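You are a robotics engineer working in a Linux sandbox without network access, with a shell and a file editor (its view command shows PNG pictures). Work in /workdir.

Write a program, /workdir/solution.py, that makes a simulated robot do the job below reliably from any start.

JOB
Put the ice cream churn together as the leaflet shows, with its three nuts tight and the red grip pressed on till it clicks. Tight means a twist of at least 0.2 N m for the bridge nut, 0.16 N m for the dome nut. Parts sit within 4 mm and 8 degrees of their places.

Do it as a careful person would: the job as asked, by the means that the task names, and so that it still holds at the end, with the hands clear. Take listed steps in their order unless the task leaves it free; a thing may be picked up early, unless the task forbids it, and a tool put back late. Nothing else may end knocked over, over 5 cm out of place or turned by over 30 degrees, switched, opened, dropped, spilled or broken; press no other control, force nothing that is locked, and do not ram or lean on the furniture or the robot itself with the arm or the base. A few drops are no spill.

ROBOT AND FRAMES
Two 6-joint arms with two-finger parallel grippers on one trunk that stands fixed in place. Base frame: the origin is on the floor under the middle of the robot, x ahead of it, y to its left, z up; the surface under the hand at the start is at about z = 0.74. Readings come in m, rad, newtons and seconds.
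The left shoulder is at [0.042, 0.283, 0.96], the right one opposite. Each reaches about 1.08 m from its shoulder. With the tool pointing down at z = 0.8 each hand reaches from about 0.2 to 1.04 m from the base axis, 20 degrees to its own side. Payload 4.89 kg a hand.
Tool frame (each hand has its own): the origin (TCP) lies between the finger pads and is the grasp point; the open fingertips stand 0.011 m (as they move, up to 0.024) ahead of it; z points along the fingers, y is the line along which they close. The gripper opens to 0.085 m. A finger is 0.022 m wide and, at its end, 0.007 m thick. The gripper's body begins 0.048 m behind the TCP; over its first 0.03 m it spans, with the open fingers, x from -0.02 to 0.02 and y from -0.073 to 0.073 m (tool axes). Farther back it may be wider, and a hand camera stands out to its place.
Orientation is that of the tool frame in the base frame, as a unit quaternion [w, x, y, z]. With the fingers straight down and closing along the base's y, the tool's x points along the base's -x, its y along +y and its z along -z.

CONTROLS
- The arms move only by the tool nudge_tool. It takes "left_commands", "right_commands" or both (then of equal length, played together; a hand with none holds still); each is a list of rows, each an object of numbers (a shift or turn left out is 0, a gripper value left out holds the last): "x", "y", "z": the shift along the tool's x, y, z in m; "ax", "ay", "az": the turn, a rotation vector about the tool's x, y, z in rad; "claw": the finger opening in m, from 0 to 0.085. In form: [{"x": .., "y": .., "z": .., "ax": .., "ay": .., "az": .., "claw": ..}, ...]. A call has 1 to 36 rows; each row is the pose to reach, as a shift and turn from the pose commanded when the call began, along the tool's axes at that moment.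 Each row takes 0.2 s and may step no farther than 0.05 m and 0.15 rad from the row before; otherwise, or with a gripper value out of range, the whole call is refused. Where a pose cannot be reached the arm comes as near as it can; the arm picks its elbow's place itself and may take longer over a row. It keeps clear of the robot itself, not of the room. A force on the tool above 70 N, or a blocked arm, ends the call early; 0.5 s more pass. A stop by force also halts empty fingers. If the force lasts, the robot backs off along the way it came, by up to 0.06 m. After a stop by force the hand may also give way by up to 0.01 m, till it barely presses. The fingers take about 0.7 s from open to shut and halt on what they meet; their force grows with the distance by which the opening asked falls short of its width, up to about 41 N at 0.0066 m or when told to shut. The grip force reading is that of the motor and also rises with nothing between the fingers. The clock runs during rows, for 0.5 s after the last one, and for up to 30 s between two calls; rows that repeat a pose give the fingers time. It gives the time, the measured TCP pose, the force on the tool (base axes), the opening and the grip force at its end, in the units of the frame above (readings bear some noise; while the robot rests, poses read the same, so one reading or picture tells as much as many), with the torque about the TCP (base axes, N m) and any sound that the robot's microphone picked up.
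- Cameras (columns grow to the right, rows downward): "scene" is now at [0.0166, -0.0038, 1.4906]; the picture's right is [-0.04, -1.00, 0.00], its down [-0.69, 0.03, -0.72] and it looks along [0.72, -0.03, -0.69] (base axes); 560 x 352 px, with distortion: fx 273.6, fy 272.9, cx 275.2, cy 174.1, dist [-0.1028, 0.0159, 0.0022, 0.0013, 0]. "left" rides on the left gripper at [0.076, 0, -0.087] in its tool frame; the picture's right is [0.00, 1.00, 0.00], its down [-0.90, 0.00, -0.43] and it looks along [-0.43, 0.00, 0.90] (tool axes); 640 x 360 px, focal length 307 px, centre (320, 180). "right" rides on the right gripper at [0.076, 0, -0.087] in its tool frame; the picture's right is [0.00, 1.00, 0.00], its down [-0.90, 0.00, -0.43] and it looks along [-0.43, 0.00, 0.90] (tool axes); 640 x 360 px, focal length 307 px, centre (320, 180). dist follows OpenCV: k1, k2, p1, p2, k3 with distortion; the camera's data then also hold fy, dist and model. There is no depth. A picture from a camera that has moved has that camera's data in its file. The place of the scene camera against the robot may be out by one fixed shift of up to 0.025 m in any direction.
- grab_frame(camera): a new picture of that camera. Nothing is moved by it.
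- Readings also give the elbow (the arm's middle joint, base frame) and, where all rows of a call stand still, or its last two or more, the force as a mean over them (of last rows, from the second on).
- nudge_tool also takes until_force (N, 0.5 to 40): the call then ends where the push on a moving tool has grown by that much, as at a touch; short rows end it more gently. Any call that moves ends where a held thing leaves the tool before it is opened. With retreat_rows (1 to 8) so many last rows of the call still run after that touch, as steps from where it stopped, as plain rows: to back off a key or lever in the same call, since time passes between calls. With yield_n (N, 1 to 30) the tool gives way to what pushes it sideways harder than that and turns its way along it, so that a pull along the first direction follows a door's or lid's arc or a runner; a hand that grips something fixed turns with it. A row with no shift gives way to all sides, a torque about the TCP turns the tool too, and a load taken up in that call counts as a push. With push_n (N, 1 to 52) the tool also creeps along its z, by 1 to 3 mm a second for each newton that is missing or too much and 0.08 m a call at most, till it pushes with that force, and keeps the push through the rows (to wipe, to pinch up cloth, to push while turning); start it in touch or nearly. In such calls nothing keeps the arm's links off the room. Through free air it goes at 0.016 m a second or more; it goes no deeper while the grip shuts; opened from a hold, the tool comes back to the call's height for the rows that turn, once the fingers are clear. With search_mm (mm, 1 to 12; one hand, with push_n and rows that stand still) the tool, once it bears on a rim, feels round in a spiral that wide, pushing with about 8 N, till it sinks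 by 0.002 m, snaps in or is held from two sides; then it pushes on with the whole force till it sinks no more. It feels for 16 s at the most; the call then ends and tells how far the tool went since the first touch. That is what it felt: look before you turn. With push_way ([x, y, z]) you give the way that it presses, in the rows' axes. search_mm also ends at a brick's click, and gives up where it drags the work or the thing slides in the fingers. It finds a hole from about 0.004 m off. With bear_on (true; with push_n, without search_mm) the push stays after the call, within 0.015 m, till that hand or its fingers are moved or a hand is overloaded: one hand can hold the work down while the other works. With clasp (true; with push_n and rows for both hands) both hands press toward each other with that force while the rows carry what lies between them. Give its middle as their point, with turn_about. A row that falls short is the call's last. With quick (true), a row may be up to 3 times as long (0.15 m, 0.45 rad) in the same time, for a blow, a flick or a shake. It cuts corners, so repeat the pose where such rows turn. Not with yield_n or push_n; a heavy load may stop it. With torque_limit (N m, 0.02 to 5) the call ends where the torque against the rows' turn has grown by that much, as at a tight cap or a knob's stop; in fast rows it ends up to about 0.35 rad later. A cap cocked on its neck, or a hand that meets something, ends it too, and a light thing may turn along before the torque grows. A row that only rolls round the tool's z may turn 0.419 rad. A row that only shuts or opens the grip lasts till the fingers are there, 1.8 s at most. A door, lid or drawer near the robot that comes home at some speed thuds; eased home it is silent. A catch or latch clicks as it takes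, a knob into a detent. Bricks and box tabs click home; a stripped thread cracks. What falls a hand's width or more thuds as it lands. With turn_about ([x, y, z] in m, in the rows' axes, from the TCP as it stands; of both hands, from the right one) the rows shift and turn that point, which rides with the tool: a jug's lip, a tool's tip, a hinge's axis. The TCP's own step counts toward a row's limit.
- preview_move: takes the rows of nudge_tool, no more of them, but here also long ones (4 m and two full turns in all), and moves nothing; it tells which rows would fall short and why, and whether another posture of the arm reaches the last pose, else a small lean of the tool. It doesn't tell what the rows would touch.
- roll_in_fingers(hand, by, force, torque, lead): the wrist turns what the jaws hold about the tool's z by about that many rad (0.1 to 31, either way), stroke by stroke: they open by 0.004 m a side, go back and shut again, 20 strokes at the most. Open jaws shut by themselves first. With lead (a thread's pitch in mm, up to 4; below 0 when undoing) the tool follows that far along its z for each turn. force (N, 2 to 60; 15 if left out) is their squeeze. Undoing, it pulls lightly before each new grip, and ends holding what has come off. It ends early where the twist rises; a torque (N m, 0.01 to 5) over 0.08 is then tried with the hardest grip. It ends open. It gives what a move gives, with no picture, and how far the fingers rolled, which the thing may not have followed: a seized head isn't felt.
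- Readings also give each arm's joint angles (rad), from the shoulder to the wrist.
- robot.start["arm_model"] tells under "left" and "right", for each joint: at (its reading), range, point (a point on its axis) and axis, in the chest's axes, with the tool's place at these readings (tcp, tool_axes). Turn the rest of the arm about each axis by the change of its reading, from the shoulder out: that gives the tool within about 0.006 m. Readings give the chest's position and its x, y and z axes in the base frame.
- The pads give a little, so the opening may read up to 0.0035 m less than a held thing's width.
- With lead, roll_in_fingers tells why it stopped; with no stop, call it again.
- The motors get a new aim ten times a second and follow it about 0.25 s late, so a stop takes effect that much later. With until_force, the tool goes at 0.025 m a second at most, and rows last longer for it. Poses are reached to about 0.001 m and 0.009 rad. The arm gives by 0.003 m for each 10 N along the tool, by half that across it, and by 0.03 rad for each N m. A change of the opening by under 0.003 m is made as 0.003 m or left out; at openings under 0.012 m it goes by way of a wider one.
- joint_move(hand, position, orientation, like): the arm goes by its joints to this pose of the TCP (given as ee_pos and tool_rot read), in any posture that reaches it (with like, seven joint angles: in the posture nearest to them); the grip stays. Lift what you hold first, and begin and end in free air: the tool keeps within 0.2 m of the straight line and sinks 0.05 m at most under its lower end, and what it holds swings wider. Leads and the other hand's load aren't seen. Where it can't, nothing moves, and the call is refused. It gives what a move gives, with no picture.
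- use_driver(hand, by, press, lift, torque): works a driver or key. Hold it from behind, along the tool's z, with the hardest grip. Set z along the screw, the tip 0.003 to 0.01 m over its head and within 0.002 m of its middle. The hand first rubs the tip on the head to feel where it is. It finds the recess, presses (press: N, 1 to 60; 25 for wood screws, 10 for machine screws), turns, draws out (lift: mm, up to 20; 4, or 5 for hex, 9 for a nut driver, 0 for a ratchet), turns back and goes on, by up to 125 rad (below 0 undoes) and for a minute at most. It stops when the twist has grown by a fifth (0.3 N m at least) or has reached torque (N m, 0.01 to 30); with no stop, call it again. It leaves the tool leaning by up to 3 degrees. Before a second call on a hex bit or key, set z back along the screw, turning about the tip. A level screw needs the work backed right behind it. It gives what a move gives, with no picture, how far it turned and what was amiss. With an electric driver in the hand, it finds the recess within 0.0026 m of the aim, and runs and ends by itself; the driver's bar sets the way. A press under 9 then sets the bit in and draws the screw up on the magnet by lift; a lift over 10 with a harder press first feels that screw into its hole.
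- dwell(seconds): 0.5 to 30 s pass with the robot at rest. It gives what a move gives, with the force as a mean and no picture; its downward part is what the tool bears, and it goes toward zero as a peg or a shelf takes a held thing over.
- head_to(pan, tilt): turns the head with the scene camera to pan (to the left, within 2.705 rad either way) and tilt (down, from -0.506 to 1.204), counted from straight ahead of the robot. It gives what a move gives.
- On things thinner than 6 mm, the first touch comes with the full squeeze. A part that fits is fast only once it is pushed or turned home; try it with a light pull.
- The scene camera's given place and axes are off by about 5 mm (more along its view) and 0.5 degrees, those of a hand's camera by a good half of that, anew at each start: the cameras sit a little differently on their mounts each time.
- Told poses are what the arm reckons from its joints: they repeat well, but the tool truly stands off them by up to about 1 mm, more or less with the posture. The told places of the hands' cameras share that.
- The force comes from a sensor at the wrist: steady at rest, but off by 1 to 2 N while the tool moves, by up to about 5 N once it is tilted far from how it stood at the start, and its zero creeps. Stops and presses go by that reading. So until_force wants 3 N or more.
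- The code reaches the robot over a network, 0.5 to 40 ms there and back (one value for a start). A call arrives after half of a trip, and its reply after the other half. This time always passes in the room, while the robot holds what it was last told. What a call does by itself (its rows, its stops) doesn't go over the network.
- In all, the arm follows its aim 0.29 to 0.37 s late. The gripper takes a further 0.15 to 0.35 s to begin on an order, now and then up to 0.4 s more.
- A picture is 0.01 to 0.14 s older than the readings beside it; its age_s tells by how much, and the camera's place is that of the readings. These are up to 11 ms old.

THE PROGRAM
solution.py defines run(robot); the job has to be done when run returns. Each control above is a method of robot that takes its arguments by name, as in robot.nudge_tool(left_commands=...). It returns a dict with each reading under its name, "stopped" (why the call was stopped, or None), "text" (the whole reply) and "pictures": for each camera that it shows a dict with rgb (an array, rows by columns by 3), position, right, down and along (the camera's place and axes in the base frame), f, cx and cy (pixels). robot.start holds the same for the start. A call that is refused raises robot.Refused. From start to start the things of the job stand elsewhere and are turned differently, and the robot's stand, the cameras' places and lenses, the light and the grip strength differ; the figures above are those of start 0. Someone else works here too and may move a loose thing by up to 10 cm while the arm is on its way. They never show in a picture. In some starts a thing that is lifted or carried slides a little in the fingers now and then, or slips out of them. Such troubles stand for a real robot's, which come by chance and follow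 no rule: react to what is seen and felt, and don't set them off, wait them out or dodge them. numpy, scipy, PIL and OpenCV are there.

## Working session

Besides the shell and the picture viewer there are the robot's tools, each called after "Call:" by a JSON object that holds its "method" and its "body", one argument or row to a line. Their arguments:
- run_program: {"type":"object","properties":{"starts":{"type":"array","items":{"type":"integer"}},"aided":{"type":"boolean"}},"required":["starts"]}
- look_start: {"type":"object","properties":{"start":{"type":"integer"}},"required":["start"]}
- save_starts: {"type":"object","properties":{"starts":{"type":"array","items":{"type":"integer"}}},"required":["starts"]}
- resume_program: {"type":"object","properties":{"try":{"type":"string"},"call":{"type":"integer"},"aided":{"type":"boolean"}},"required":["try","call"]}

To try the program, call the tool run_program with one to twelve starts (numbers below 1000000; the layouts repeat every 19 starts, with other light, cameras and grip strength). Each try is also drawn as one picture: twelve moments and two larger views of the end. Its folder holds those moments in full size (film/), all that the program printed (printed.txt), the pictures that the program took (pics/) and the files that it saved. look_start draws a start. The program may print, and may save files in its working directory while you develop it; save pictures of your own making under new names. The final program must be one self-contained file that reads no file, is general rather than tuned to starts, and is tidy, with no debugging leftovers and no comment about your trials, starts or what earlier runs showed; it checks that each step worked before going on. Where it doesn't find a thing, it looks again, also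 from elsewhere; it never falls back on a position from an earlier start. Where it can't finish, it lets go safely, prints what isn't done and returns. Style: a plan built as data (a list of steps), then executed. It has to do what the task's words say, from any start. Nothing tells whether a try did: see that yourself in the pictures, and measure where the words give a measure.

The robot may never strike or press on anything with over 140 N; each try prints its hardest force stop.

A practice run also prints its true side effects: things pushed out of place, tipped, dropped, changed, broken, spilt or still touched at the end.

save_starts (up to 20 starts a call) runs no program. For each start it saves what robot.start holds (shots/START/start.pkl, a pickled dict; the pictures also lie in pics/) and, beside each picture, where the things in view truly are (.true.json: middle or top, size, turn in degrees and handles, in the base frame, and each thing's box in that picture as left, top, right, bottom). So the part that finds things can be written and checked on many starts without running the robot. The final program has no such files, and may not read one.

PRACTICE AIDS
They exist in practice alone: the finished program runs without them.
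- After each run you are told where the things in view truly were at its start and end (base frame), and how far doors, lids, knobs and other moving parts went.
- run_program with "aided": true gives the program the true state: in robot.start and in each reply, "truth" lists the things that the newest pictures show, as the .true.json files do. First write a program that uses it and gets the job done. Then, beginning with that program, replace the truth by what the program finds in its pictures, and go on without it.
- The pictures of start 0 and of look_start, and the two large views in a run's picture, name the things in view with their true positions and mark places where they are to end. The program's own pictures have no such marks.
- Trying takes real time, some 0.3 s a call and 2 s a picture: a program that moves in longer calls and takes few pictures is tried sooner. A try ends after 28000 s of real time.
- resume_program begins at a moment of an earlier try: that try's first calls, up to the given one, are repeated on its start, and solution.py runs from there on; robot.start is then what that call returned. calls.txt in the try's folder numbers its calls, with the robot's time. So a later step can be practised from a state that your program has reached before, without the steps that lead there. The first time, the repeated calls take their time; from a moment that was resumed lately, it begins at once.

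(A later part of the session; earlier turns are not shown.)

```bash
cd /workdir && cat dev/head.py src/10_geometry.py src/20_solids.py src/25_parts.py
```

```text
import functools

import cv2
import numpy as np
from scipy.spatial.transform import Rotation

# ----------------------------------------------------------------------------- poses

X, Y, Z = np.eye(3)


def unit(v):
    v = np.asarray(v, float)
    return v / np.maximum(np.linalg.norm(v, axis=-1, keepdims=True), 1e-12)


def pose(p=(0, 0, 0), R=None):
    T = np.eye(4)
    T[:3, 3] = p
    if R is not None:
        T[:3, :3] = R
    return T


def shift(x=0.0, y=0.0, z=0.0):
    return pose((x, y, z))


def turn(axis, angle=1.0):
    return pose(R=Rotation.from_rotvec(np.asarray(axis, float) * angle).as_matrix())


def frame(p, z, x):
    """The pose at p whose z axis is z and whose x axis comes nearest to x."""
    z = unit(z)
    y = unit(np.cross(z, x))
    return pose(p, np.column_stack([np.cross(y, z), y, z]))


def inverse(T):
    return pose(-T[:3, :3].T @ T[:3, 3], T[:3, :3].T)


def carry(T, points):
    return np.asarray(points) @ T[:3, :3].T + T[:3, 3]


def moved(T, by):
    return pose(T[:3, 3] + by, T[:3, :3])


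def rotvec(T):
    return Rotation.from_matrix(T[:3, :3]).as_rotvec()


def blend(A, B, share):
    R = A[:3, :3] @ turn(rotvec(inverse(A) @ B), share)[:3, :3]
    return pose(A[:3, 3] + share * (B[:3, 3] - A[:3, 3]), R)


def apart(A, B):
    """Distance and angle between two poses."""
    return np.linalg.norm(A[:3, 3] - B[:3, 3]), np.linalg.norm(rotvec(inverse(A) @ B))


def angle_between(a, b):
    return float(np.arccos(np.clip(np.dot(unit(a), unit(b)), -1, 1)))


def lean(T):
    return angle_between(T[:3, 2], Z)


def heading(T):
    return float(np.arctan2(T[1, 0], T[0, 0]))


def wrap(angle, period=2 * np.pi):
    return (angle + period / 2) % period - period / 2


def level(angle):
    return np.array([np.cos(angle), np.sin(angle), 0.0])


# ----------------------------------------------------------------------------- solids

MM = 1e-3
EDGE_STEP = 1.0 * MM
CREASE = np.cos(np.radians(38))


def circle(radius, x=0.0, y=0.0, corners=24):
    a = np.arange(corners) * 2 * np.pi / corners
    return np.column_stack([x + radius * np.cos(a), y + radius * np.sin(a)])


def rectangle(length, width, x=0.0, y=0.0):
    return np.array([(-1, -1), (1, -1), (1, 1), (-1, 1)]) * (length / 2, width / 2) + (x, y)


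def outward(corners):
    along = unit(np.roll(corners, -1, 0) - corners)
    return np.column_stack([along[:, 1], -along[:, 0]])


def polygon_distance(corners, normals, sides, points):
    """Signed distance of plane points from a polygon, taken from the given sides."""
    a, run = corners[sides], (np.roll(corners, -1, 0) - corners)[sides]
    rel = points[:, None] - a
    share = np.clip((rel * run).sum(-1) / (run * run).sum(-1), 0, 1)
    gap = np.linalg.norm(rel - share[..., None] * run, axis=-1)
    side = (rel * normals[sides]).sum(-1)
    nearest = np.argmin(gap - 1e-4 * np.abs(side), axis=1)
    rows = np.arange(len(points))
    return np.where(side[rows, nearest] < 0, -1, 1) * gap[rows, nearest]


class Solid:
    """A rigid piece. Each of its edges is (start, end, normal of one face, normal of the other)."""

    def __init__(self, edges, paint, at):
        self.paint = paint
        self.at = np.eye(4) if at is None else at
        self.back = inverse(self.at)
        samples = []
        for start, end, one, other in edges:
            count = max(1, round(np.linalg.norm(end - start) / EDGE_STEP))
            points = start + np.outer((np.arange(count) + 0.5) / count, end - start)
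            samples.append(np.hstack([points, np.tile(np.r_[unit(end - start), one, other], (count, 1))]))
        self.samples = np.vstack(samples).reshape(-1, 4, 3) @ self.at[:3, :3].T
        self.samples[:, 0] += self.at[:3, 3]
        self.centre = (self.samples[:, 0].min(0) + self.samples[:, 0].max(0)) / 2
        self.radius = np.linalg.norm(self.samples[:, 0] - self.centre, axis=1).max() + EDGE_STEP


class Round(Solid):
    """A turned piece, from its section: (radius, height) in mm, counter-clockwise."""

    def __init__(self, section, paint=None, at=None):
        self.corners = np.array(section, float) * MM
        self.normals = outward(self.corners)
        self.ends = np.roll(self.corners, -1, 0)
        self.sides = np.flatnonzero(self.corners[:, 0] + self.ends[:, 0] > 0)
        count = int(np.clip(np.sqrt(self.corners[:, 0].max() / MM) * 9, 24, 64))
        spokes = circle(1, corners=count)
        faces = unit(spokes + np.roll(spokes, -1, 0))

        def spun(pair, spoke):
            return np.array([*(pair[0] * spoke), pair[1]])

        edges = []
        for i, (corner, normal) in enumerate(zip(self.corners, self.normals)):
            if corner[0] > 0:
                edges += [(spun(corner, spokes[k - 1]), spun(corner, spokes[k]), spun(normal, faces[k - 1]),
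                           spun(self.normals[i - 1], faces[k - 1])) for k in range(count)]
            if i in self.sides and normal[0] > 0.2:
                edges += [(spun(corner, spokes[k]), spun(self.ends[i], spokes[k]), spun(normal, faces[k - 1]),
                           spun(normal, faces[k])) for k in range(count)]
        super().__init__(edges, paint, at)

    def distance(self, points):
        p = carry(self.back, points)
        flat = np.column_stack([np.hypot(p[:, 0], p[:, 1]), p[:, 2]])
        return polygon_distance(self.corners, self.normals, self.sides, flat)

    def depth(self, eye, rays):
        o, d = carry(self.back, eye), rays @ self.back[:3, :3].T
        start, run, n = self.corners[self.sides], (self.ends - self.corners)[self.sides], self.normals[self.sides]
        k = (n * start).sum(1) - n[:, 1] * o[2]
        dz = d[:, 2:] * n[:, 1]
        a = (d[:, :2] ** 2).sum(1)[:, None] * n[:, 0] ** 2 - dz ** 2
        b = (d[:, :2] @ o[:2])[:, None] * n[:, 0] ** 2 + k * dz
        c = (o[:2] @ o[:2]) * n[:, 0] ** 2 - k ** 2
        best = np.full(len(d), np.inf)
        with np.errstate(invalid="ignore", divide="ignore"):
            root = np.sqrt(b * b - a * c + 1e-15)
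            for t in ((-b - root) / a, (-b + root) / a):
                dr = np.hypot(o[0] + t * d[:, :1], o[1] + t * d[:, 1:2]) - start[:, 0]
                dh = o[2] + t * d[:, 2:] - start[:, 1]
                share = (dr * run[:, 0] + dh * run[:, 1]) / (run * run).sum(1)
                on = (t > 0) & (share >= 0) & (share <= 1) & (np.abs(dr * n[:, 0] + dh * n[:, 1]) < 1e-4)
                best = np.minimum(best, np.where(on, t, np.inf).min(1))
        return best


class Block(Solid):
    """A convex outline (mm, counter-clockwise) drawn out from one height to another, with through holes."""

    def __init__(self, outline, low, high, paint=None, at=None, holes=()):
        self.corners = np.array(outline, float) * MM
        self.normals = outward(self.corners)
        self.low, self.high = low * MM, high * MM
        edges = []
        for k, loop in enumerate([self.corners] + [np.array(hole)[::-1] * MM for hole in holes]):
            walls = np.column_stack([outward(loop), np.zeros(len(loop))])
            for i in range(len(loop)):
                for height, face in ((self.low, -Z), (self.high, Z)):
                    edges.append((np.r_[loop[i - 1], height], np.r_[loop[i], height], face, walls[i - 1]))
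                if k == 0:
                    edges.append((np.r_[loop[i], self.low], np.r_[loop[i], self.high], walls[i - 1], walls[i]))
        super().__init__(edges, paint, at)

    def distance(self, points):
        p = carry(self.back, points)
        side = polygon_distance(self.corners, self.normals, slice(None), p[:, :2])
        end = np.maximum(self.low - p[:, 2], p[:, 2] - self.high)
        return np.hypot(np.maximum(side, 0), np.maximum(end, 0)) + np.minimum(np.maximum(side, end), 0)

    def depth(self, eye, rays):
        o, d = carry(self.back, eye), rays @ self.back[:3, :3].T
        room = np.r_[((self.corners - o[:2]) * self.normals).sum(1), self.high - o[2], o[2] - self.low]
        rate = np.column_stack([d[:, :2] @ self.normals.T, d[:, 2], -d[:, 2]])
        t = room / np.where(np.abs(rate) < 1e-9, 1e-9, rate)
        enter = np.where(rate < -1e-9, t, -np.inf).max(1)
        leave = np.where(rate < -1e-9, np.inf, t).min(1)
        return np.where((enter < leave) & (enter > 0), enter, np.inf)


def rod(radius, low, high, paint=None, at=None):
    return Round([(0, low), (radius, low), (radius, high), (0, high)], paint, at)


def depth_of(solids, eye, rays):
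    """How far each ray runs from the eye till it meets one of the solids."""
    best = np.full(len(rays), np.inf)
    for solid in solids:
        to = solid.centre - eye
        near = np.flatnonzero(to @ to - (rays @ to) ** 2 < solid.radius ** 2)
        if len(near):
            best[near] = np.minimum(best[near], solid.depth(eye, rays[near]))
    return best


class Shape:
    """Solids that move as one. Those given as bulk hide and hinder, but their edges are not looked for."""

    def __init__(self, solids, bulk=()):
        self.solids = list(solids) + list(bulk)
        self.samples = np.vstack([s.samples for s in solids])
        self.paints = np.concatenate([np.full(len(s.samples), s.paint or "", "U8") for s in solids])
        self.sharp = (self.samples[:, 2] * self.samples[:, 3]).sum(1) < CREASE
        self.points = np.vstack([s.samples[:, 0] for s in self.solids])
        self.centre = (self.points.min(0) + self.points.max(0)) / 2
        self.radius = np.linalg.norm(self.points - self.centre, axis=1).max()
        cells = np.round(self.points / max(2.5 * MM, self.radius / 9)).astype(int)
        self.skin = self.points[np.unique(cells, axis=0, return_index=True)[1]]

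    def distance(self, points, within=0.03):
        """Signed distance of points from the shape; exact where it is less than `within`."""
        best = np.full(len(points), within)
        for solid in self.solids:
            near = np.flatnonzero(((points - solid.centre) ** 2).sum(1) < (solid.radius + within) ** 2)
            if len(near):
                best[near] = np.minimum(best[near], solid.distance(points[near]))
        return best

    def edges(self, eye, spacing):
        """Edge points seen from the eye: place, direction, way out of the shape, paint, whether on its outline."""
        to_eye = eye - self.samples[:, 0]
        front = (self.samples[:, 2:] * to_eye[:, None]).sum(-1) > 0
        rim = front[:, 0] != front[:, 1]
        rows = np.flatnonzero(rim | (self.sharp & front[:, 0]))
        seen_length = np.linalg.norm(np.cross(self.samples[rows, 1], unit(to_eye[rows])), axis=1) * EDGE_STEP
        rows = rows[np.diff(np.floor(np.cumsum(seen_length) / spacing), prepend=0) > 0]
        points, along = self.samples[rows, 0], self.samples[rows, 1]
        out = unit(self.samples[rows, 2] + self.samples[rows, 3])
        probe = points + 0.6 * MM * out - eye
        reach = np.linalg.norm(probe, axis=1)
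        met = depth_of(self.solids, eye, probe / reach[:, None])
        keep = met > reach
        return points[keep], along[keep], out[keep], self.paints[rows][keep], (rim[rows] & np.isinf(met))[keep]


# ----------------------------------------------------------------------------- the churn's parts (mm; z up as fitted)

TABLE, BOARD = 0.74, 0.748
POST_SPAN, POST_TOP, TUB_FLOOR, POCKET_RADIUS = 104, 138, 8, 61


def pocket_place(k, height=0.0):
    return turn(Z, np.pi / 4 + k * np.pi / 2) @ shift(0, POCKET_RADIUS * MM, height * MM)


def tub_shape():
    solids = [Round([(0, 0), (88, 0), (92, 80), (84, 80), (80, TUB_FLOOR), (0, TUB_FLOOR)])]
    for x in (-POST_SPAN, POST_SPAN):
        solids += [Block(rectangle(22, 22, x), 12, POST_TOP, "teal"), rod(3.2, POST_TOP, 161, at=shift(x * MM))]
    solids += [Block(rectangle(51, 25), TUB_FLOOR, 30, at=pocket_place(k), holes=[rectangle(47, 21)]) for k in range(4)]
    solids += [Round([(43, TUB_FLOOR), (46, TUB_FLOOR), (46, 16), (43, 16)])]
    return Shape(solids)


def dasher_shape():
    upright = [turn(Z, a) @ turn(X, np.pi / 2) for a in (0, np.pi / 2)]
    paddles = [Block(rectangle(*size), -2, 2, at=at) for at in upright
               for size in ((72, 6, 0, 17), (72, 6, 0, 67), (6, 44, 33, 42), (6, 44, -33, 42))]
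    return Shape(paddles + [rod(5, 0, 152), Block(rectangle(8, 8), 152, 163), rod(3, 163, 177)])


def crank_shape():
    ends = [(5, -12.5), (9, -8), (9, 8), (5, 12.5), (-62, 10), (-66, 6), (-66, -6), (-62, -10)]
    return Shape([Block(ends, 0, 11, "teal", holes=[rectangle(9, 9)]), rod(3.5, 11, 33, at=shift(-55 * MM))])


SHAPES = {
    "tub": tub_shape(),
    "can": Shape([Round([(0, 0), (42, 0), (42, 100), (40.5, 100), (40.5, 3), (10, 3), (10, 11), (6, 11), (6, 3), (0, 3)])]),
    "pack": Shape([Block(rectangle(44, 18), 0, 95, "blue")]),
    "dasher": dasher_shape(),
    "ring": Shape([Round([(43, 0), (46, 0), (46, 13), (38, 13), (38, 7), (43, 7)], "orange")]),
    "lid": Shape([Round([(6, 0), (37, 0), (37, 7), (45, 7), (45, 10), (13, 10), (13, 25), (6, 25)], "white")]),
    "bridge": Shape([Block(rectangle(234, 34), 0, 10, "teal",
                           holes=[circle(8.3), circle(4, POST_SPAN), circle(4, -POST_SPAN)])]),
    "nut": Shape([Round([(3.5, 0), (8, 0), (8, 6), (13.7, 6), (13.7, 18), (3.5, 18)], "dark")]),
    "bush": Shape([Round([(5.5, 0), (8, 0), (8, 8), (12.7, 8), (12.7, 20), (5.5, 20)], "brass")]),
    "spacer": Shape([Round([(5.7, 0), (10.5, 0), (10.5, 11.5), (5.7, 11.5)], "green")]),
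    "crank": crank_shape(),
    "dome": Shape([Round([(3.5, 0), (12, 0), (12, 10), (10.4, 15), (6, 18.6), (0, 19.6), (0, 10), (3.5, 10)], "brass")]),
    "grip": Shape([Round([(4, 0), (11, 0), (11, 36), (8, 41), (0, 41), (0, 24), (4, 24)], "red")]),
}
```

```bash
cd /workdir && cat src/30_arm.py src/35_paint.py src/40_vision.py
```

```text
# ----------------------------------------------------------------------------- the robot's own body

SIDE = {"left": 1, "right": -1}
UPPER_ARM, FOREARM, WRIST_SIDE, WRIST_OUT, HAND_LENGTH = 0.425, 0.392, 0.134, 0.1, 0.242
JOINT_LOW = np.array([-2.9, -1.6, 0.25, -1.1, 0.22, -3.0])
JOINT_HIGH = np.array([2.9, 1.9, 2.75, 4.7, 2.9, 3.0])
WIDE_OPEN = 0.085


def shoulder(side):
    return np.array([0.06, 0.42 * SIDE[side], 0.96])


def joints_for(side, tools):
    """Joint angles (elbow up) for tool poses; NaN where a pose is out of reach."""
    s, tools = SIDE[side], np.asarray(tools)
    x, z = tools[..., :3, 0], tools[..., :3, 2]
    c = tools[..., :3, 3] - HAND_LENGTH * z - shoulder(side)
    with np.errstate(invalid="ignore"):
        pan = np.arctan2(c[..., 1], c[..., 0]) + s * np.arcsin(WRIST_SIDE / np.hypot(c[..., 0], c[..., 1]))
        out = np.stack([np.cos(pan), np.sin(pan), 0 * pan], -1)
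        across = np.cross(Z, out)
        link = unit(np.cross(z, across))
        w = c - WRIST_OUT * link
        r, h = (w * out).sum(-1), w[..., 2]
        elbow = np.arccos((r * r + h * h - UPPER_ARM ** 2 - FOREARM ** 2) / (2 * UPPER_ARM * FOREARM))
        lift = np.arctan2(r, h) - np.arctan2(FOREARM * np.sin(elbow), UPPER_ARM + FOREARM * np.cos(elbow))
        pitch = lift + elbow - np.arctan2(-link[..., 2], (link * out).sum(-1))
        yaw = np.arccos(np.clip(-s * (z * across).sum(-1), -1, 1))
        roll = -s * np.arctan2((np.cross(x, link) * z).sum(-1), -(x * link).sum(-1))
        q = np.stack([-s * pan, lift, elbow, wrap(pitch - 1.8) + 1.8, yaw, roll], -1)
        within = ((q >= JOINT_LOW) & (q <= JOINT_HIGH)).all(-1)
    return np.where(within[..., None], q, np.nan)


def arm_chain(side, q):
    """Shoulder, elbow and wrist points of an arm, its inward direction and its tool pose."""
    s, out = SIDE[side], level(-SIDE[side] * q[0])
    inward = -s * np.cross(Z, out)
    elbow = shoulder(side) + UPPER_ARM * (np.sin(q[1]) * out + np.cos(q[1]) * Z)
    wrist1 = elbow + FOREARM * (np.sin(q[1] + q[2]) * out + np.cos(q[1] + q[2]) * Z)
    wrist2 = wrist1 + WRIST_SIDE * inward
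    pitch = q[1] + q[2] - q[3]
    link = np.cos(pitch) * out - np.sin(pitch) * Z
    wrist3 = wrist2 + WRIST_OUT * link
    z = np.cos(q[4]) * inward - np.sin(q[4]) * (np.cos(pitch) * Z + np.sin(pitch) * out)
    tool = frame(wrist3 + HAND_LENGTH * z, z, -link) @ turn(Z, -s * q[5])
    return [shoulder(side), elbow, wrist1, wrist2, wrist3], inward, tool


def reachable(side, tools):
    return np.isfinite(joints_for(side, tools)).all(-1)


def tip_ahead(opening):
    """How far the fingertips stand ahead of the tool's origin: they swing forward as they shut."""
    swing = 0.0376 - (WIDE_OPEN - opening) / 2
    return np.sqrt(0.0571 ** 2 - swing ** 2) - 0.0322


def beads(start, end, radius, step):
    count = max(2, int(np.ceil(np.linalg.norm(np.subtract(end, start)) / step - 1e-6)) + 1)
    return np.column_stack([np.linspace(start, end, count), np.full(count, radius)])


def lattice(xs, ys, zs, radius):
    return np.array([(x, y, z, radius) for x in xs for y in ys for z in zs], float)


def finger_joints(opening):
    """Pad face and tip, and the (y, z) of a finger's two lower pivots and its outer knuckle, in mm."""
    face, tip = opening / 2 / MM, tip_ahead(opening) / MM
    swing = np.radians(30 - 37 * opening / WIDE_OPEN)
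    knuckle = (30.6 + 31 * np.cos(swing), -83 + 38 * np.sin(swing))
    return face, tip, (face + 7.5, tip - 46.5), (face + 25, tip - 51), knuckle


@functools.cache
def gripper_balls(opening_mm):
    """Balls (x, y, z, radius) that cover the gripper, with a little room round all but the fingers."""
    face, tip, inner, outer, knuckle = finger_joints(opening_mm * MM)
    finger = [lattice(np.linspace(-10, 10, 5), (face + 1, face + 6), tip - np.array([1, 5, 10, 17, 24, 31, 37]), 1),
              lattice((-6, 0, 6), [face + 11], tip - np.array([8, 14, 21, 28, 35]), 2)]
    for x in (-8, 8):
        finger += [beads((x, *inner), (x, *outer), 7.5, 9), beads((x, *outer), (x, *knuckle), 9, 10)]
    finger += [beads((x, *inner), (x, 12.7, -79), 7.5, 9) for x in (-12, 0, 12)]
    finger = np.vstack(finger)
    body = [lattice((-9, 0, 9), (-15, -5, 5, 15), [-56], 8), lattice([0], (-24, 0, 24), [-82], 24),
            lattice((-24, 0, 24), (-16, 16), [-118], 19), beads((0, 0, -140), (0, 0, -200), 44, 20),
            lattice([-45], (-8, 8), (-94, -112), 17), lattice([81], (-4, 4), [-100], 22), lattice([55], [0], [-115], 14)]
    return np.vstack([finger, finger * (1, -1, 1, 1)] + body) * MM


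@functools.cache
def finger_shape(opening_mm):
    """The fingers as far as they show in the hand's own camera; only the pads' edges are looked for."""
    face, tip, inner, outer, knuckle = finger_joints(opening_mm * MM)
    pads, links = [], []
    for at in (np.eye(4), turn(Z, np.pi)):
        pads.append(Block(rectangle(22, 6.5, 0, face + 3.25), tip - 37.5, tip, at=at))
        links.append(Block(rectangle(17, 8, 0, face + 10), tip - 45, tip - 5, at=at))
        for a, b, width in ((inner, outer, 32), (outer, knuckle, 32), (inner, (12.7, -79), 41)):
            start, run = np.array([0, *a]), np.array([0, *b]) - (0, *a)
            links.append(Block(rectangle(width, 17), -8, np.linalg.norm(run) + 8, at=at @ frame(start * MM, run, X)))
    return Shape(pads, links)


def arm_balls(side, q):
    """Balls that cover an arm from its elbow to its flange, with room to spare."""
    (_, elbow, wrist1, wrist2, wrist3), inward, tool = arm_chain(side, q)
    link, z = unit(wrist3 - wrist2), tool[:3, 2]
    return np.vstack([beads(elbow, elbow + 0.14 * inward, 0.085, 0.07), beads(elbow, wrist1, 0.06, 0.05),
                      beads(wrist1 - 0.03 * inward, wrist2, 0.06, 0.04), beads(wrist2 - 0.03 * link, wrist3, 0.058, 0.04),
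                      beads(wrist3 - 0.03 * z, wrist3 + 0.02 * z, 0.056, 0.03)])


def placed(T, balls):
    return np.column_stack([carry(T, balls[:, :3]), balls[:, 3]])


def paint_mask(shot, paint):
    hue, strength, light = np.moveaxis(cv2.cvtColor(shot.smooth / 255, cv2.COLOR_RGB2HSV), -1, 0)
    def tone(middle, half):
        return ramp(np.abs(wrap(hue - middle, 360)), half + 8, half)
    if paint == "teal": return tone(175, 20) * ramp(strength, 0.15, 0.35)
    if paint == "blue": return tone(212, 12) * ramp(strength, 0.25, 0.45)
    if paint == "green": return tone(130, 35) * ramp(strength, 0.15, 0.35)
    if paint == "red": return tone(350, 15) * ramp(strength, 0.25, 0.45)
    if paint == "orange": return tone(14, 8) * ramp(strength, 0.5, 0.7)
    if paint == "brass": return tone(52, 12) * ramp(strength, 0.2, 0.4)
    if paint == "white": return ramp(strength, 0.3, 0.18) * ramp(light, 0.5, 0.7)
    if paint == "dark": return ramp(light, 0.6, 0.4) * (1 - tone(30, 20) * ramp(strength, 0.2, 0.4))


# ----------------------------------------------------------------------------- pictures

NOMINAL_MOUNT = pose((0.0764, 0, -0.0864), [[0, -0.90266, -0.43036], [1, 0, 0], [0, -0.43036, 0.90266]])


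def ramp(value, zero, one):
    return np.clip((value - zero) / (one - zero), 0, 1)


def nudged(T, step):
    """The pose T shifted by step[:3] and turned about its own origin by step[3:], in the outer axes."""
    return pose(T[:3, 3] + step[:3], turn(step[3:])[:3, :3] @ T[:3, :3])


def step_between(A, B):
    return np.r_[B[:3, 3] - A[:3, 3], rotvec(B @ inverse(A))]


class Shot:
    """A picture from a hand's camera, with the tool pose and opening at that moment."""

    def __init__(self, picture, hand, opening):
        self.hand, self.opening = hand, opening
        self.rgb = np.asarray(picture["rgb"])[..., :3]
        self.smooth = cv2.GaussianBlur(self.rgb.astype(np.float32), (0, 0), 0.7)
        self.focal, self.middle = picture["f"], np.array([picture["cx"], picture["cy"]]) - 0.5
        axes = Rotation.from_matrix(np.column_stack([picture[k] for k in ("right", "down", "along")]))
        self.tool = pose(picture["position"], axes.as_matrix()) @ inverse(NOMINAL_MOUNT)
        self.masks = {}

    @property
    def camera(self):
        return self.tool @ self.hand.mount

    def pixels(self, points):
        q = carry(inverse(self.camera), points)
        return q[..., :2] / np.maximum(q[..., 2:], 1e-3) * self.focal + self.middle

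    def rays(self, pixels):
        flat = (np.asarray(pixels, float) - self.middle) / self.focal
        return unit(np.concatenate([flat, np.ones_like(flat[..., :1])], -1)) @ self.camera[:3, :3].T

    def on_level(self, pixels, height):
        eye, rays = self.camera[:3, 3], self.rays(pixels)
        return eye + rays * ((height - eye[2]) / np.minimum(rays[..., 2:], -1e-3))

    def mask(self, paint):
        if paint not in self.masks:
            self.masks[paint] = paint_mask(self, paint).astype(np.float32)
        return self.masks[paint]

    def fingers(self):
        return [(finger_shape(round(self.opening / MM)), self.tool)]

    def inside(self, pixels, border=3):
        height, width = self.rgb.shape[:2]
        return ((pixels >= border) & (pixels <= (width - 1 - border, height - 1 - border))).all(-1)

    def hidden(self, points, things):
        """Which points lie behind one of the things."""
        eye = self.camera[:3, 3]
        reach = np.linalg.norm(points - eye, axis=1)
        rays = (points - eye) / reach[:, None]
        met = np.full(len(points), np.inf)
        for shape, T in things:
            met = np.minimum(met, depth_of(shape.solids, carry(inverse(T), eye), rays @ T[:3, :3]))
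        return met < reach - 1.5 * MM


def sample(image, pixels):
    """An image's values at an (n, m, 2) array of pixel places."""
    pixels = np.asarray(pixels, np.float32)
    return cv2.remap(image, pixels[..., 0], pixels[..., 1], cv2.INTER_LINEAR, borderMode=cv2.BORDER_REPLICATE)


class Match:
    """A shape's visible edge points in one picture, each with the picture's edges that lie near it."""

    def __init__(self, shot, shape, T, reach, others=(), spacing=3.0):
        self.shot = shot
        eye = carry(inverse(T), shot.camera[:3, 3])
        scale = np.linalg.norm(eye - shape.centre) / shot.focal
        points, along, out, paints, outline = shape.edges(eye, max(spacing * scale, shape.radius / 40))
        self.total = max(len(points), 1)
        world = carry(T, points)
        pixels = shot.pixels(world)
        keep = np.flatnonzero(shot.inside(pixels))
        keep = keep[~shot.hidden(world[keep], others)]
        self.points, self.pixels, paints, outline = points[keep], pixels[keep], paints[keep], outline[keep]
        self.outline = outline
        if not len(keep):
            return
        tangent = unit(shot.pixels(carry(T, self.points + MM * along[keep])) - self.pixels)
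        self.normals = tangent[:, ::-1] * (1, -1)
        away = shot.pixels(carry(T, self.points + MM * out[keep])) - self.pixels
        self.normals *= np.where((self.normals * away).sum(1) < 0, -1, 1)[:, None]

        steps = np.arange(-np.ceil(reach) - 2.5, np.ceil(reach) + 2.6, 0.5)
        line = self.pixels[:, None] + steps[:, None] * self.normals[:, None]
        one, other = (sample(shot.smooth, line + sign * tangent[:, None]) for sign in (-1, 1))
        colour = (one + other + sample(shot.smooth, line)) / 3
        rise = np.linalg.norm(colour[:, 2:] - colour[:, :-2], axis=-1)
        slant = np.linalg.norm(one - other, axis=-1)[:, 1:-1] / 2
        before, here, after = rise[:, 3:-5], rise[:, 4:-4], rise[:, 5:-3]
        peak = (here >= before) & (here > after)
        bend = np.minimum(before - 2 * here + after, -1e-6)
        self.offsets = steps[5:-5] + np.where(peak, 0.25 * (before - after) / bend, 0)
        straight = here ** 2 / (here ** 2 + 4 * slant[:, 4:-4] ** 2 + 1e-6)
        self.quality = peak * straight * here ** 2 / (here ** 2 + EDGE_CONTRAST ** 2)
        for paint in set(paints) - {""}:
            rows = paints == paint
            cover = sample(shot.mask(paint), line[rows])
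            inner, outer = cover[:, 1:-9], cover[:, 9:-1]
            fits = np.where(outline[rows, None], inner * (1 - outer), 0.6 * np.maximum(inner, outer))
            self.quality[rows] *= 0.1 + 0.9 * fits

    def __len__(self):
        return len(self.points)

    def misses(self, T, sigma):
        """For each point, how far its likeliest edge lies from it at pose T, and how sure that edge is."""
        now = ((self.shot.pixels(carry(T, self.points)) - self.pixels) * self.normals).sum(1)
        gaps = self.offsets - now[:, None]
        weights = self.quality * np.exp(-0.5 * (gaps / sigma) ** 2)
        best = weights.argmax(1)[:, None]
        return np.take_along_axis(gaps, best, 1)[:, 0], np.take_along_axis(weights, best, 1)[:, 0]

    def equations(self, T, sigma):
        """Weighted rows for a step of the shape, the same for a step of the camera's mount, and their targets."""
        gaps, weights = self.misses(T, sigma)
        world, camera = carry(T, self.points), self.shot.camera
        q = carry(inverse(camera), world)
        pull = np.column_stack([self.normals, -(self.normals * q[:, :2]).sum(1) / q[:, 2]]) * self.shot.focal / q[:, 2:]
        pull = pull @ camera[:3, :3].T
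        weights = np.sqrt(weights * min(1.0, 40 / len(self)))[:, None] / (0.35 + 0.15 * sigma)
        by_shape = np.hstack([pull, np.cross(world - T[:3, 3], pull)])
        axes = self.shot.tool[:3, :3]
        by_mount = -np.hstack([pull @ axes, np.cross(world - camera[:3, 3], pull) @ axes])
        return by_shape * weights, by_mount * weights, gaps * weights[:, 0]


EDGE_CONTRAST = 9.0


def stiffness(shifts, turns, axes=np.eye(3)):
    """The information matrix of a pose known to these spreads along and about the given axes."""
    both = np.kron(np.eye(2), axes)
    return both @ np.diag(np.r_[np.broadcast_to(shifts, 3), np.broadcast_to(turns, 3)] ** -2.0) @ both.T


def fit(shape, T, shots, prior, others=(), reaches=(8, 4, 2), anchor=None):
    """Move a pose till the shape's edges lie on the pictures' edges. Returns the pose and how well they do."""
    anchor = T if anchor is None else anchor
    for reach in reaches:
        matches = [Match(s, shape, T, reach, list(others) + s.fingers()) for s in shots]
        matches = [m for m in matches if len(m) > 5]
        for sigma in np.geomspace(reach * 0.8, reach * 0.4, 5):
            H, g = prior.copy(), prior @ step_between(T, anchor)
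            for match in matches:
                rows, _, targets = match.equations(T, sigma)
                H, g = H + rows.T @ rows, g + rows.T @ targets
            T = nudged(T, np.linalg.solve(H, g))
    return T, agreement(matches, T)


def agreement(matches, T):
    """The share of the edge points that lie on a fitting edge of the pictures."""
    if not matches:
        return 0.0
    found = sum(m.misses(T, 1.0)[1].sum() for m in matches)
    return float(found / (sum(len(m) for m in matches) + 15))
```

```bash
cd /workdir && cat src/50_world.py dev/dv.py dev/rec.py dev/collect.py dev/mock.py
```

```text
# ----------------------------------------------------------------------------- what stands where


class Trouble(Exception):
    """A step did not work out; the step may be tried again."""


class Thing:
    """Something on the table. A held thing rides with its hand."""

    def __init__(self, kind, T, shape=None):
        self.kind, self.T = kind, T
        self.shape = shape or SHAPES[kind]
        self.fitted = False

    @property
    def centre(self):
        return carry(self.T, self.shape.centre)


class World:
    def __init__(self):
        self.things = []

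    def solids(self, skip=()):
        return [(t.shape, t.T) for t in self.things if t not in skip]

    def room(self, balls, skip=(), table=True, within=0.03):
        """The least room that each set of balls (..., n, 4) has from the table and the things."""
        flat = balls.reshape(-1, 4)
        points, radii = flat[:, :3], flat[:, 3]
        room = np.minimum(points[:, 2] - TABLE - radii, within) if table else np.full(len(flat), within)
        for thing in self.things:
            if thing not in skip:
                near = np.flatnonzero(((points - thing.centre) ** 2).sum(1) < (thing.shape.radius + radii + within) ** 2)
                if len(near):
                    gaps = thing.shape.distance(carry(inverse(thing.T), points[near]), within + radii[near].max())
                    room[near] = np.minimum(room[near], gaps - radii[near])
        return room.reshape(balls.shape[:-1]).min(-1)


# ----------------------------------------------------------------------------- moving a hand

ROW_SHIFT, ROW_TURN, CALL_ROWS = 0.045, 0.135, 36
ARM_GAP = 0.02


def straight(A, B, step=ROW_SHIFT, spin=ROW_TURN):
    distance, angle = apart(A, B)
    count = max(1, int(np.ceil(max(distance / step, angle / spin))))
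    return [blend(A, B, (i + 1) / count) for i in range(count)]


def read_pose(reply, side):
    w, x, y, z = reply[side + "_tool_rot"]
    return pose(reply[side + "_ee_pos"], Rotation.from_quat([x, y, z, w]).as_matrix())


class Hand:
    def __init__(self, robot, side, world):
        self.robot, self.side, self.world = robot, side, world
        self.reply = robot.start
        self.mount = NOMINAL_MOUNT
        self.other = None
        self.load, self.hold = None, None
        self.aim = self.tool
        self.random = np.random.default_rng(0)

    @property
    def tool(self):
        return read_pose(self.reply, self.side)

    @property
    def opening(self):
        return float(np.clip(self.reply[self.side + "_grip_width"], 0, WIDE_OPEN))

    @property
    def force(self):
        return np.array(self.reply[self.side + "_force"])

    @property
    def joints(self):
        return np.delete(self.reply[self.side + "_joint angles"], 2)

    def take_reply(self, reply, aim=None):
        self.reply = reply
        self.aim = self.tool if aim is None else aim
        if self.load:
            self.load.T = self.tool @ self.hold

    def play(self, poses, claw=None, **options):
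        """Send the tool through the poses. Returns why it stopped early, or None."""
        poses = list(poses)
        while poses:
            steps = [inverse(self.aim) @ T for T in poses[:CALL_ROWS]]
            count = next((i for i, D in enumerate(steps) if i and np.linalg.norm(rotvec(D)) > 2.8), len(steps))
            rows = [dict(zip(("x", "y", "z", "ax", "ay", "az"), np.r_[D[:3, 3], rotvec(D)].tolist())) for D in steps[:count]]
            if claw is not None:
                rows = [dict(row, claw=float(np.clip(claw, 0, WIDE_OPEN))) for row in rows]
            reply = self.robot.nudge_tool(**{self.side + "_commands": rows}, **options)
            free = not reply["stopped"] and not options.keys() & {"push_n", "yield_n"}
            on_track = free and apart(read_pose(reply, self.side), poses[count - 1])[0] < 0.015
            self.take_reply(reply, poses[count - 1] if on_track else None)
            if reply["stopped"]:
                return reply["stopped"]
            poses = poses[count:]
        return None

    def line(self, T, step=ROW_SHIFT, claw=None, rest=1, **options):
        return self.play(straight(self.aim, T, step) + [T] * rest, claw, **options)

    def set_fingers(self, opening):
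        return self.play([self.aim] * 2, claw=opening)

    def snap(self):
        return Shot(self.robot.grab_frame(camera=self.side)["pictures"][self.side], self, self.opening)

    def balls(self, tool, q, opening=None):
        gripper = gripper_balls(round((self.opening if opening is None else opening) / MM))
        return np.vstack([placed(tool, gripper), arm_balls(self.side, q)])

    def room(self, tools, opening=None, skip=(), hold=None, shape=None):
        """The least room that arm, gripper and load have at any of the tool poses; below zero if one is out of reach."""
        tools = np.reshape(tools, (-1, 4, 4))
        joints = joints_for(self.side, tools)
        if not np.isfinite(joints).all() or (len(tools) > 1 and np.abs(np.diff(joints, axis=0)).max() > 0.8):
            return -1.0
        balls = np.array([self.balls(T, q, opening) for T, q in zip(tools, joints)])
        if self.load and hold is None:
            hold, shape, skip = self.hold, self.load.shape, (*skip, self.load)
        if hold is not None:
            skin = np.column_stack([carry(hold, shape.skin), np.full(len(shape.skin), MM)])
            balls = np.concatenate([balls, [placed(T, skin) for T in tools]], 1)
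        return float(self.world.room(balls, skip).min())

    def gap_to_other(self, tools):
        theirs = self.other.balls(self.other.tool, self.other.joints)
        theirs = theirs[theirs[:, 3] > 5 * MM]
        gaps = []
        for T in tools:
            mine = self.balls(T, joints_for(self.side, T))
            mine = mine[mine[:, 3] > 5 * MM]
            gaps.append((np.linalg.norm(mine[:, None, :3] - theirs[:, :3], axis=-1) - mine[:, 3:] - theirs[:, 3]).min())
        return min(gaps)

    def leg(self, A, B, by_joints, step):
        """Poses from A to B; the wrist turns as its joints allow."""
        qa, qb = joints_for(self.side, [A, B])
        if not np.isfinite(qa).all():
            qa = self.joints
        count = 1
        while True:
            shares = (np.arange(count) + 1) / count
            poses = [arm_chain(self.side, qa + s * (qb - qa))[2] for s in shares]
            if not by_joints:
                poses = [pose(A[:3, 3] + s * (B[:3, 3] - A[:3, 3]), T[:3, :3]) for s, T in zip(shares, poses)]
            worst = max(max(d / step, a / ROW_TURN) for d, a in map(apart, [A] + poses, poses))
            if worst <= 1:
                return poses
            count = max(count + 1, int(count * worst))

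    def raised(self, T, height):
        """A pose over T, drawn toward the shoulder as far as needed to be within reach."""
        inward = unit((shoulder(self.side) - T[:3, 3]) * (1, 1, 0))
        for pull in np.arange(0, 0.3, 0.02):
            via = moved(T, max(0.0, height - T[2, 3]) * Z + pull * inward)
            if reachable(self.side, via):
                return via
        return T

    def detours(self, goal):
        yield []
        for height in (0.9, 0.97, 1.04, 1.12, 1.2):
            up, over = self.raised(self.aim, height), self.raised(goal, height)
            yield from ([up], [over], [up, over])
        for _ in range(60):
            vias = [moved(T, self.random.normal((0, 0, 0.1), (0.07, 0.07, 0.06))) for T in (self.aim, goal)]
            if reachable(self.side, vias).all():
                yield vias

    def route(self, goal, opening=None, step=ROW_SHIFT):
        wanted = min(0.018, self.room(self.aim, opening), self.room(goal, opening))
        wanted = min(self.room(goal, opening), 0.018) if wanted == -1.0 else wanted
        known = {}

        def clear_leg(A, B):
            key = A.tobytes() + B.tobytes()
            if key not in known:
                legs = (self.leg(A, B, by_joints, step) for by_joints in (False, True))
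                known[key] = next((leg for leg in legs if self.room(with_halves(leg), opening) > wanted - MM), None)
            return known[key]

        for vias in self.detours(goal):
            stops = [self.aim, *vias, goal]
            if all(clear_leg(A, B) for A, B in zip(stops, stops[1:])):
                legs = [clear_leg(A, B) for A, B in zip(stops, stops[1:])]
                return [T for leg in legs for T in leg + leg[-1:]]
        raise Trouble(f"the {self.side} hand finds no free way")

    def travel(self, goal, claw=None):
        """Go to a pose by a free way, with the other arm out of it."""
        if not reachable(self.side, goal):
            raise Trouble(f"the {self.side} hand can't reach there")
        opening = self.opening if claw is None else max(claw, self.opening)
        poses = self.route(goal, opening, 0.03 if self.load else ROW_SHIFT)
        if self.gap_to_other(poses[::3] + [goal]) < 3 * ARM_GAP and not self.other.busy:
            self.other.park()
        stopped = self.play(poses, claw)
        if stopped:
            raise Trouble(f"the {self.side} hand was stopped on its way: {stopped}")

    busy = False

    @property
    def home(self):
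        return frame(shoulder(self.side) + (0.36, 0.0, 0.17), -Z, -X)

    def park(self):
        if apart(self.tool, self.home)[0] > 0.02:
            self.play(self.route(self.home))

    def viewpoints(self, target, distance, slopes):
        """Reachable tool poses from which the camera faces the target, with their lines of sight."""
        tools, sights = [], []
        for slope in slopes:
            for bearing in np.arange(12) * np.pi / 6 + slope:
                sight = np.cos(slope) * level(bearing) + np.sin(slope) * Z
                facing = frame(target + distance * sight, -sight, level(bearing + np.pi / 2))
                tools += [facing @ turn(Z, roll) @ inverse(self.mount) for roll in np.arange(12) * np.pi / 6]
                sights += [sight] * 12
        tools, sights = np.array(tools), np.array(sights)
        good = reachable(self.side, tools)
        return tools[good], sights[good]

    def view(self, target, distance, seen=(), slopes=(0.9, 1.1, 1.3), skip=(), spread=0.6, liking=None):
        """Take a picture of a place from a direction unlike those it was seen from."""
        for extra in (0.0, 0.04, 0.09, 0.16, 0.25):
            tools, sights = self.viewpoints(target, distance + extra, slopes)
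            if not len(tools):
                continue
            cost = np.abs(joints_for(self.side, tools) - self.joints) @ (1.0, 1.0, 0.5, 0.4, 0.4, 0.25)
            for shot in seen:
                cost += 12 * np.maximum(0, spread - np.arccos(np.clip(sights @ unit(shot.camera[:3, 3] - target), -1, 1)))
            if liking:
                cost += liking(tools, sights)
            blocked = np.zeros(len(tools), bool)
            for shape, T in self.world.solids(skip):
                blocked |= depth_of(shape.solids, carry(inverse(T), target), sights @ T[:3, :3]) < distance
            cost += 6 * blocked
            for i in np.argsort(cost)[:40]:
                if cost[i] < cost.min() + 2 and self.room(tools[i], WIDE_OPEN) > 0.02:
                    self.travel(tools[i], None if self.load else WIDE_OPEN)
                    return self.snap()
        raise Trouble(f"the {self.side} hand finds no place to look from")


def with_halves(poses):
    return poses[:1] + [T for A, B in zip(poses, poses[1:]) for T in (blend(A, B, 0.5), B)]


import glob,pickle,time,json,sys
_src=open('/workdir/dev/head.py').read()+''.join(open(f).read() for f in sorted(glob.glob('/workdir/src/*.py')))
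open('/tmp/_all.py','w').write(_src)
exec(compile(_src,'/tmp/_all.py','exec'))
np.set_printoptions(precision=3,suppress=True,linewidth=170)
class FakeHand:
    def __init__(s,side): s.side=side; s.mount=NOMINAL_MOUNT.copy()
def load(path):
    H={h:FakeHand(h) for h in SIDE}; out=[]
    for p in pickle.load(open(path,'rb')):
        s=Shot(p,H[p['hand']],p['state'][p['hand']+'_grip_width']); s.tag=p['tag']; s.truth=p['truth']; s.state=p['state']; out.append(s)
    return H,out
def savei(n,im): cv2.imwrite(n,np.ascontiguousarray(im[...,::-1]))
def overlay(shot,shape,T,size=400,others=(),gamma=0.8,centre=None,radius=None,dots=True):
    c=carry(T,shape.centre if centre is None else centre); d=np.linalg.norm(c-shot.camera[:3,3])
    px=shot.pixels(c); r=(radius or shape.radius)/d*shot.focal*1.15+3; k=size/(2*r)
    A=np.array([[k,0,size/2-k*px[0]],[0,k,size/2-k*px[1]]])
    im=cv2.warpAffine((255*(shot.rgb/255.)**gamma).astype(np.uint8),A,(size,size),flags=cv2.INTER_CUBIC)
    if dots:
        m=Match(shot,shape,T,2,list(others)+(shot.fingers() if len(shape.solids)!=10 else []),spacing=min(3,7/k))
        if len(m):
            w=m.misses(T,1.0)[1]
            for p,q in zip(m.pixels,w):
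                cv2.circle(im,tuple(np.round((A@[*p,1])*16).astype(int)),14,(0,255,0) if q>0.4 else (255,0,255),-1,cv2.LINE_AA,4)
    return im
def grid(ims,cols):
    ims=list(ims)
    while len(ims)%cols: ims.append(np.zeros_like(ims[0]))
    return np.vstack([np.hstack(ims[i:i+cols]) for i in range(0,len(ims),cols)])
def joint_fit(items,hands,reaches=(10,6,3,2,2),verbose=False):
    """items: list of [shape,T,shots,prior]; fits poses and mounts"""
    hs=list(hands); n=len(items); Pm=stiffness(0.003,0.006); anchors=[it[1] for it in items]
    for reach in reaches:
        for rep in range(3):
            N=6*(n+len(hs)); H=np.zeros((N,N)); g=np.zeros(N)
            for i,(shape,T,shots,prior) in enumerate(items):
                H[6*i:6*i+6,6*i:6*i+6]+=prior; g[6*i:6*i+6]+=prior@step_between(T,anchors[i])
                for s in shots:
                    m=Match(s,shape,T,reach,s.fingers())
                    if len(m)<6: continue
                    a,b,t=m.equations(T,reach*(0.8,0.6,0.4)[rep]); j=n+hs.index(s.hand)
                    J=np.zeros((len(t),N)); J[:,6*i:6*i+6]=a; J[:,6*j:6*j+6]=b; H+=J.T@J; g+=J.T@t
            for j,h in enumerate(hs):
                k=6*(n+j); H[k:k+6,k:k+6]+=Pm; g[k:k+6]+=Pm@step_between(h.mount,NOMINAL_MOUNT)
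            d=np.linalg.solve(H,g)
            for i in range(n): items[i][1]=nudged(items[i][1],d[6*i:6*i+6])
            for j,h in enumerate(hs): h.mount=nudged(h.mount,d[6*(n+j):6*(n+j)+6])
    return np.sqrt(np.diag(np.linalg.inv(H)))
def scene_px(p,P):
    C=pose(p['position'],np.column_stack([p['right'],p['down'],p['along']])); q=carry(inverse(C),P)
    x,y=q[...,0]/q[...,2],q[...,1]/q[...,2]; k1,k2,p1,p2,k3=p['dist']; r=x*x+y*y; g=1+k1*r+k2*r*r
    return np.stack([(x*g+2*p1*x*y+p2*(r+2*x*x))*p['f']+p['cx']-.5,(y*g+p1*(r+2*y*y)+2*p2*x*y)*p['fy']+p['cy']-.5],-1)
def mapgrid(xr,yr,z,k):
    xs=np.arange(xr[1],xr[0],-1/k); ys=np.arange(yr[1],yr[0],-1/k)
    return np.stack(np.broadcast_arrays(xs[:,None],ys[None],z),-1)
def gridlines(im,xr,yr,k,step=0.1):
    im=np.ascontiguousarray(im); ov=im.copy()
    for x in np.arange(np.ceil(xr[0]/step)*step,xr[1],step):
        r=int((xr[1]-x)*k); cv2.line(ov,(0,r),(im.shape[1],r),(255,255,0)); cv2.putText(im,'%.2f'%x,(0,r),0,.35,(255,0,0))
    for y in np.arange(np.ceil(yr[0]/step)*step,yr[1],step):
        c=int((yr[1]-y)*k); cv2.line(ov,(c,0),(c,im.shape[0]),(255,255,0)); cv2.putText(im,'%.2f'%y,(c,10),0,.35,(255,0,0))
    return cv2.addWeighted(im,.7,ov,.3,0)
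import pickle, time
class Rec:
    """dev wrapper: records pictures"""
    def __init__(s,robot):
        s.r=robot; s.start=robot.start; s.Refused=robot.Refused; s.shots=[]; s.last=robot.start; s.tag=''; s.truth={}; s.n=0; s.note=None
        s.see(robot.start)
    def see(s,r):
        s.now=r.get('truth') or []
        for t in s.now:
            if t['name'] not in('freezer pack','bridge nut'): s.truth[t['name']]=t
    def __getattr__(s,name):
        f=getattr(s.r,name)
        def call(**kw):
            r=f(**kw); s.n+=(name!='preview_move')
            if name=='grab_frame':
                p=dict(r['pictures'][kw['camera']]); s.see(r)
                p.update(hand=kw['camera'],tag=s.tag,truth=r.get('truth'),call=s.n,note=s.note,state={k:v for k,v in s.last.items() if k not in('pictures','truth','text')})
                s.shots.append(p)
            elif name!='preview_move': s.last=r
            return r
        return call
    def save(s): pickle.dump(s.shots,open('shots.pkl','wb'))
NAMES={'churn tub':'tub','cream can':'can','freezer pack':'pack','churn dasher':'dasher','rim ring':'ring','churn lid':'lid','churn bridge':'bridge','brass bush':'bush','short spacer':'spacer','churn crank':'crank','bridge nut':'nut','dome nut':'dome','crank grip':'grip'}
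def run(robot):
    robot=Rec(robot); t0=time.time()
    W=World(); H={h:Hand(robot,h,W) for h in SIDE}; H['left'].other=H['right']; H['right'].other=H['left']
    truth=[t for t in robot.start['truth'] if t['name'] in NAMES]
    for t in truth:
        k=NAMES[t['name']]; z0,z1=t['foot_top_z']; r=max(t['size'][:2])/2 if t['tilt']<20 else max(t['size'])/2
        sh=Shape([Block(rectangle(t['size'][0]/MM,t['size'][1]/MM) if t['tilt']<20 else circle(r/MM),0,(z1-z0)/MM)])
        W.things.append(Thing(k,pose((*t['centre'][:2],z0))@turn(Z,np.radians(t['yaw'])),sh)); W.things[-1].t=t
    br=[t for t in truth if t['name']=='churn bridge'][0]; tub=W.things[0]
    pan=robot.start['head pan, tilt'][0]; F=turn(Z,pan if abs(pan)<0.3 else -0.9)
    W.things.append(Thing('wall',pose(tub.T[:3,3]*(1,1,0)+(0,0,.74))@F,Shape([Block(rectangle(200,500,400 if np.hypot(*tub.T[:2,3])<0.85 else 330),0,280)])))
    def best(p):
        return min(H.values(),key=lambda h:np.linalg.norm((p-shoulder(h.side))[:2]))
    try:
        F=turn(Z,pan)
        for lat in (0.36,0.0,-0.36):
            for fwd,slopes in ((0.7,(1.3,)),(0.9,(1.1,1.3))):
                p=carry(F,[fwd,lat,0.76]); h=best(p); robot.tag='survey'
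                h.view(p,0.42,slopes=slopes,liking=lambda T,s:3*(s@F[:3,0])+0.5*abs(T[:,:3,1]@F[:3,0]))
        for h in H.values():
            seen=[]; robot.tag='tub'
            for k in range(4):
                try:
                    seen.append(h.view(tub.centre,0.27,seen,slopes=(0.7,1.0,1.3),skip=[tub],liking=lambda T,s:sum(2*np.maximum(0,T[:,:3,0]@x.tool[:3,0]-0.3) for x in seen)))
                    print(h.side,(step_between(h.aim,h.tool)*1e3).round(1),(step_between(h.aim,seen[-1].tool)*1e3).round(1))
                except Trouble as e: print(e); break
        grip=None
        for t in W.things[1:-1]+[None]:
            if t is None:
                g=robot.truth.get('crank grip')
                if not g: continue
                t=Thing('grip',pose(g['centre'])@shift(z=-0.02))
            if t.kind not in KINDS: continue
            robot.tag=t.kind; robot.note=t.centre; h=best(t.centre); seen=[]
            for k in range(NV):
                try: seen.append(h.view(t.centre,0.16 if t.shape.radius<0.045 else 0.22,seen,slopes=((1.1,1.3),(0.6,0.75),(0.45,0.6))[k],skip=[t]))
                except Trouble as e: print(t.kind,e); break
        if STEPS:
            h=H['right']; h.travel(frame([0.72,-0.1,1.05],-Z,-X)); robot.tag='step'; A=h.aim; s0=h.snap()
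            for d in ((0.5,0,0),(1,0,0),(1,0.5,0),(0,0,0),(0,0,2),(0,0,0),(0,-3,0),(0,0,-30),(0,0,0)):
                h.line(moved(A,np.array(d)*MM)); a=h.snap(); print(d,(step_between(s0.tool,a.tool)*1e3).round(2),(step_between(a.tool,h.tool)*1e3).round(2))
    finally:
        robot.save(); print('real',time.time()-t0,len(robot.shots))
# kinematic stand-in for dry runs
import pickle,json,numpy as np
def make(ns,start):
    g=type('g',(),ns)
    class Refused(Exception): pass
    class Mock:
        def __init__(s):
            s.Refused=Refused
            s.start=pickle.load(open(f'/workdir/shots/{start}/start.pkl','rb'))
            s.start['truth']=json.load(open(f'/workdir/shots/{start}/pics/000_scene.true.json'))['things']
            s.T={h:g.read_pose(s.start,h) for h in g.SIDE}; s.w={h:0.085 for h in g.SIDE}; s.rows=0; s.calls=0; s.pics=0
        def reply(s):
            r={'stopped':None,'text':'','t':0}
            for h in g.SIDE:
                q=g.Rotation.from_matrix(s.T[h][:3,:3]).as_quat(); j=g.joints_for(h,s.T[h])
                r.update({h+'_ee_pos':s.T[h][:3,3].tolist(),h+'_tool_rot':[q[3],*q[:3]],h+'_grip_width':s.w[h],h+'_force':[0,0,0],h+'_wrist_torque':[0,0,0],h+'_grasp_force':0,h+'_joint angles':np.insert(j,2,0).tolist()})
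            return r
        def nudge_tool(s,left_commands=None,right_commands=None,**kw):
            s.calls+=1
            for h,rows in (('left',left_commands),('right',right_commands)):
                if not rows: continue
                assert 1<=len(rows)<=36
                T0=s.T[h]; prev=T0
                for r in rows:
                    T=T0@g.pose([r.get(k,0) for k in 'xyz'],g.turn([r.get(k,0) for k in('ax','ay','az')])[:3,:3])
                    d,a=g.apart(prev,T); assert d<=0.05 and a<=0.15,(d,a)
                    if not g.reachable(h,T): print('MOCK: unreachable row',h,T[:3,3])
                    prev=T; s.w[h]=r.get('claw',s.w[h]); s.rows+=1
                s.T[h]=prev
            return s.reply()
        def grab_frame(s,camera):
            s.pics+=1
            C=s.T[camera]@g.NOMINAL_MOUNT
            return {'truth':s.start['truth'],'pictures':{camera:dict(rgb=np.zeros((360,640,3),np.uint8),position=C[:3,3],right=C[:3,0],down=C[:3,1],along=C[:3,2],f=307.4,cx=320,cy=180)}}
    return Mock()
if __name__=='__main__':
    import runpy,sys,os
    ns=runpy.run_path('/workdir/solution.py'); os.chdir('/tmp')
    for st in sys.argv[1:]:
        m=make(ns,int(st)); ns['run'](m); print('start',st,'calls',m.calls,'rows',m.rows,'pics',m.pics)
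```

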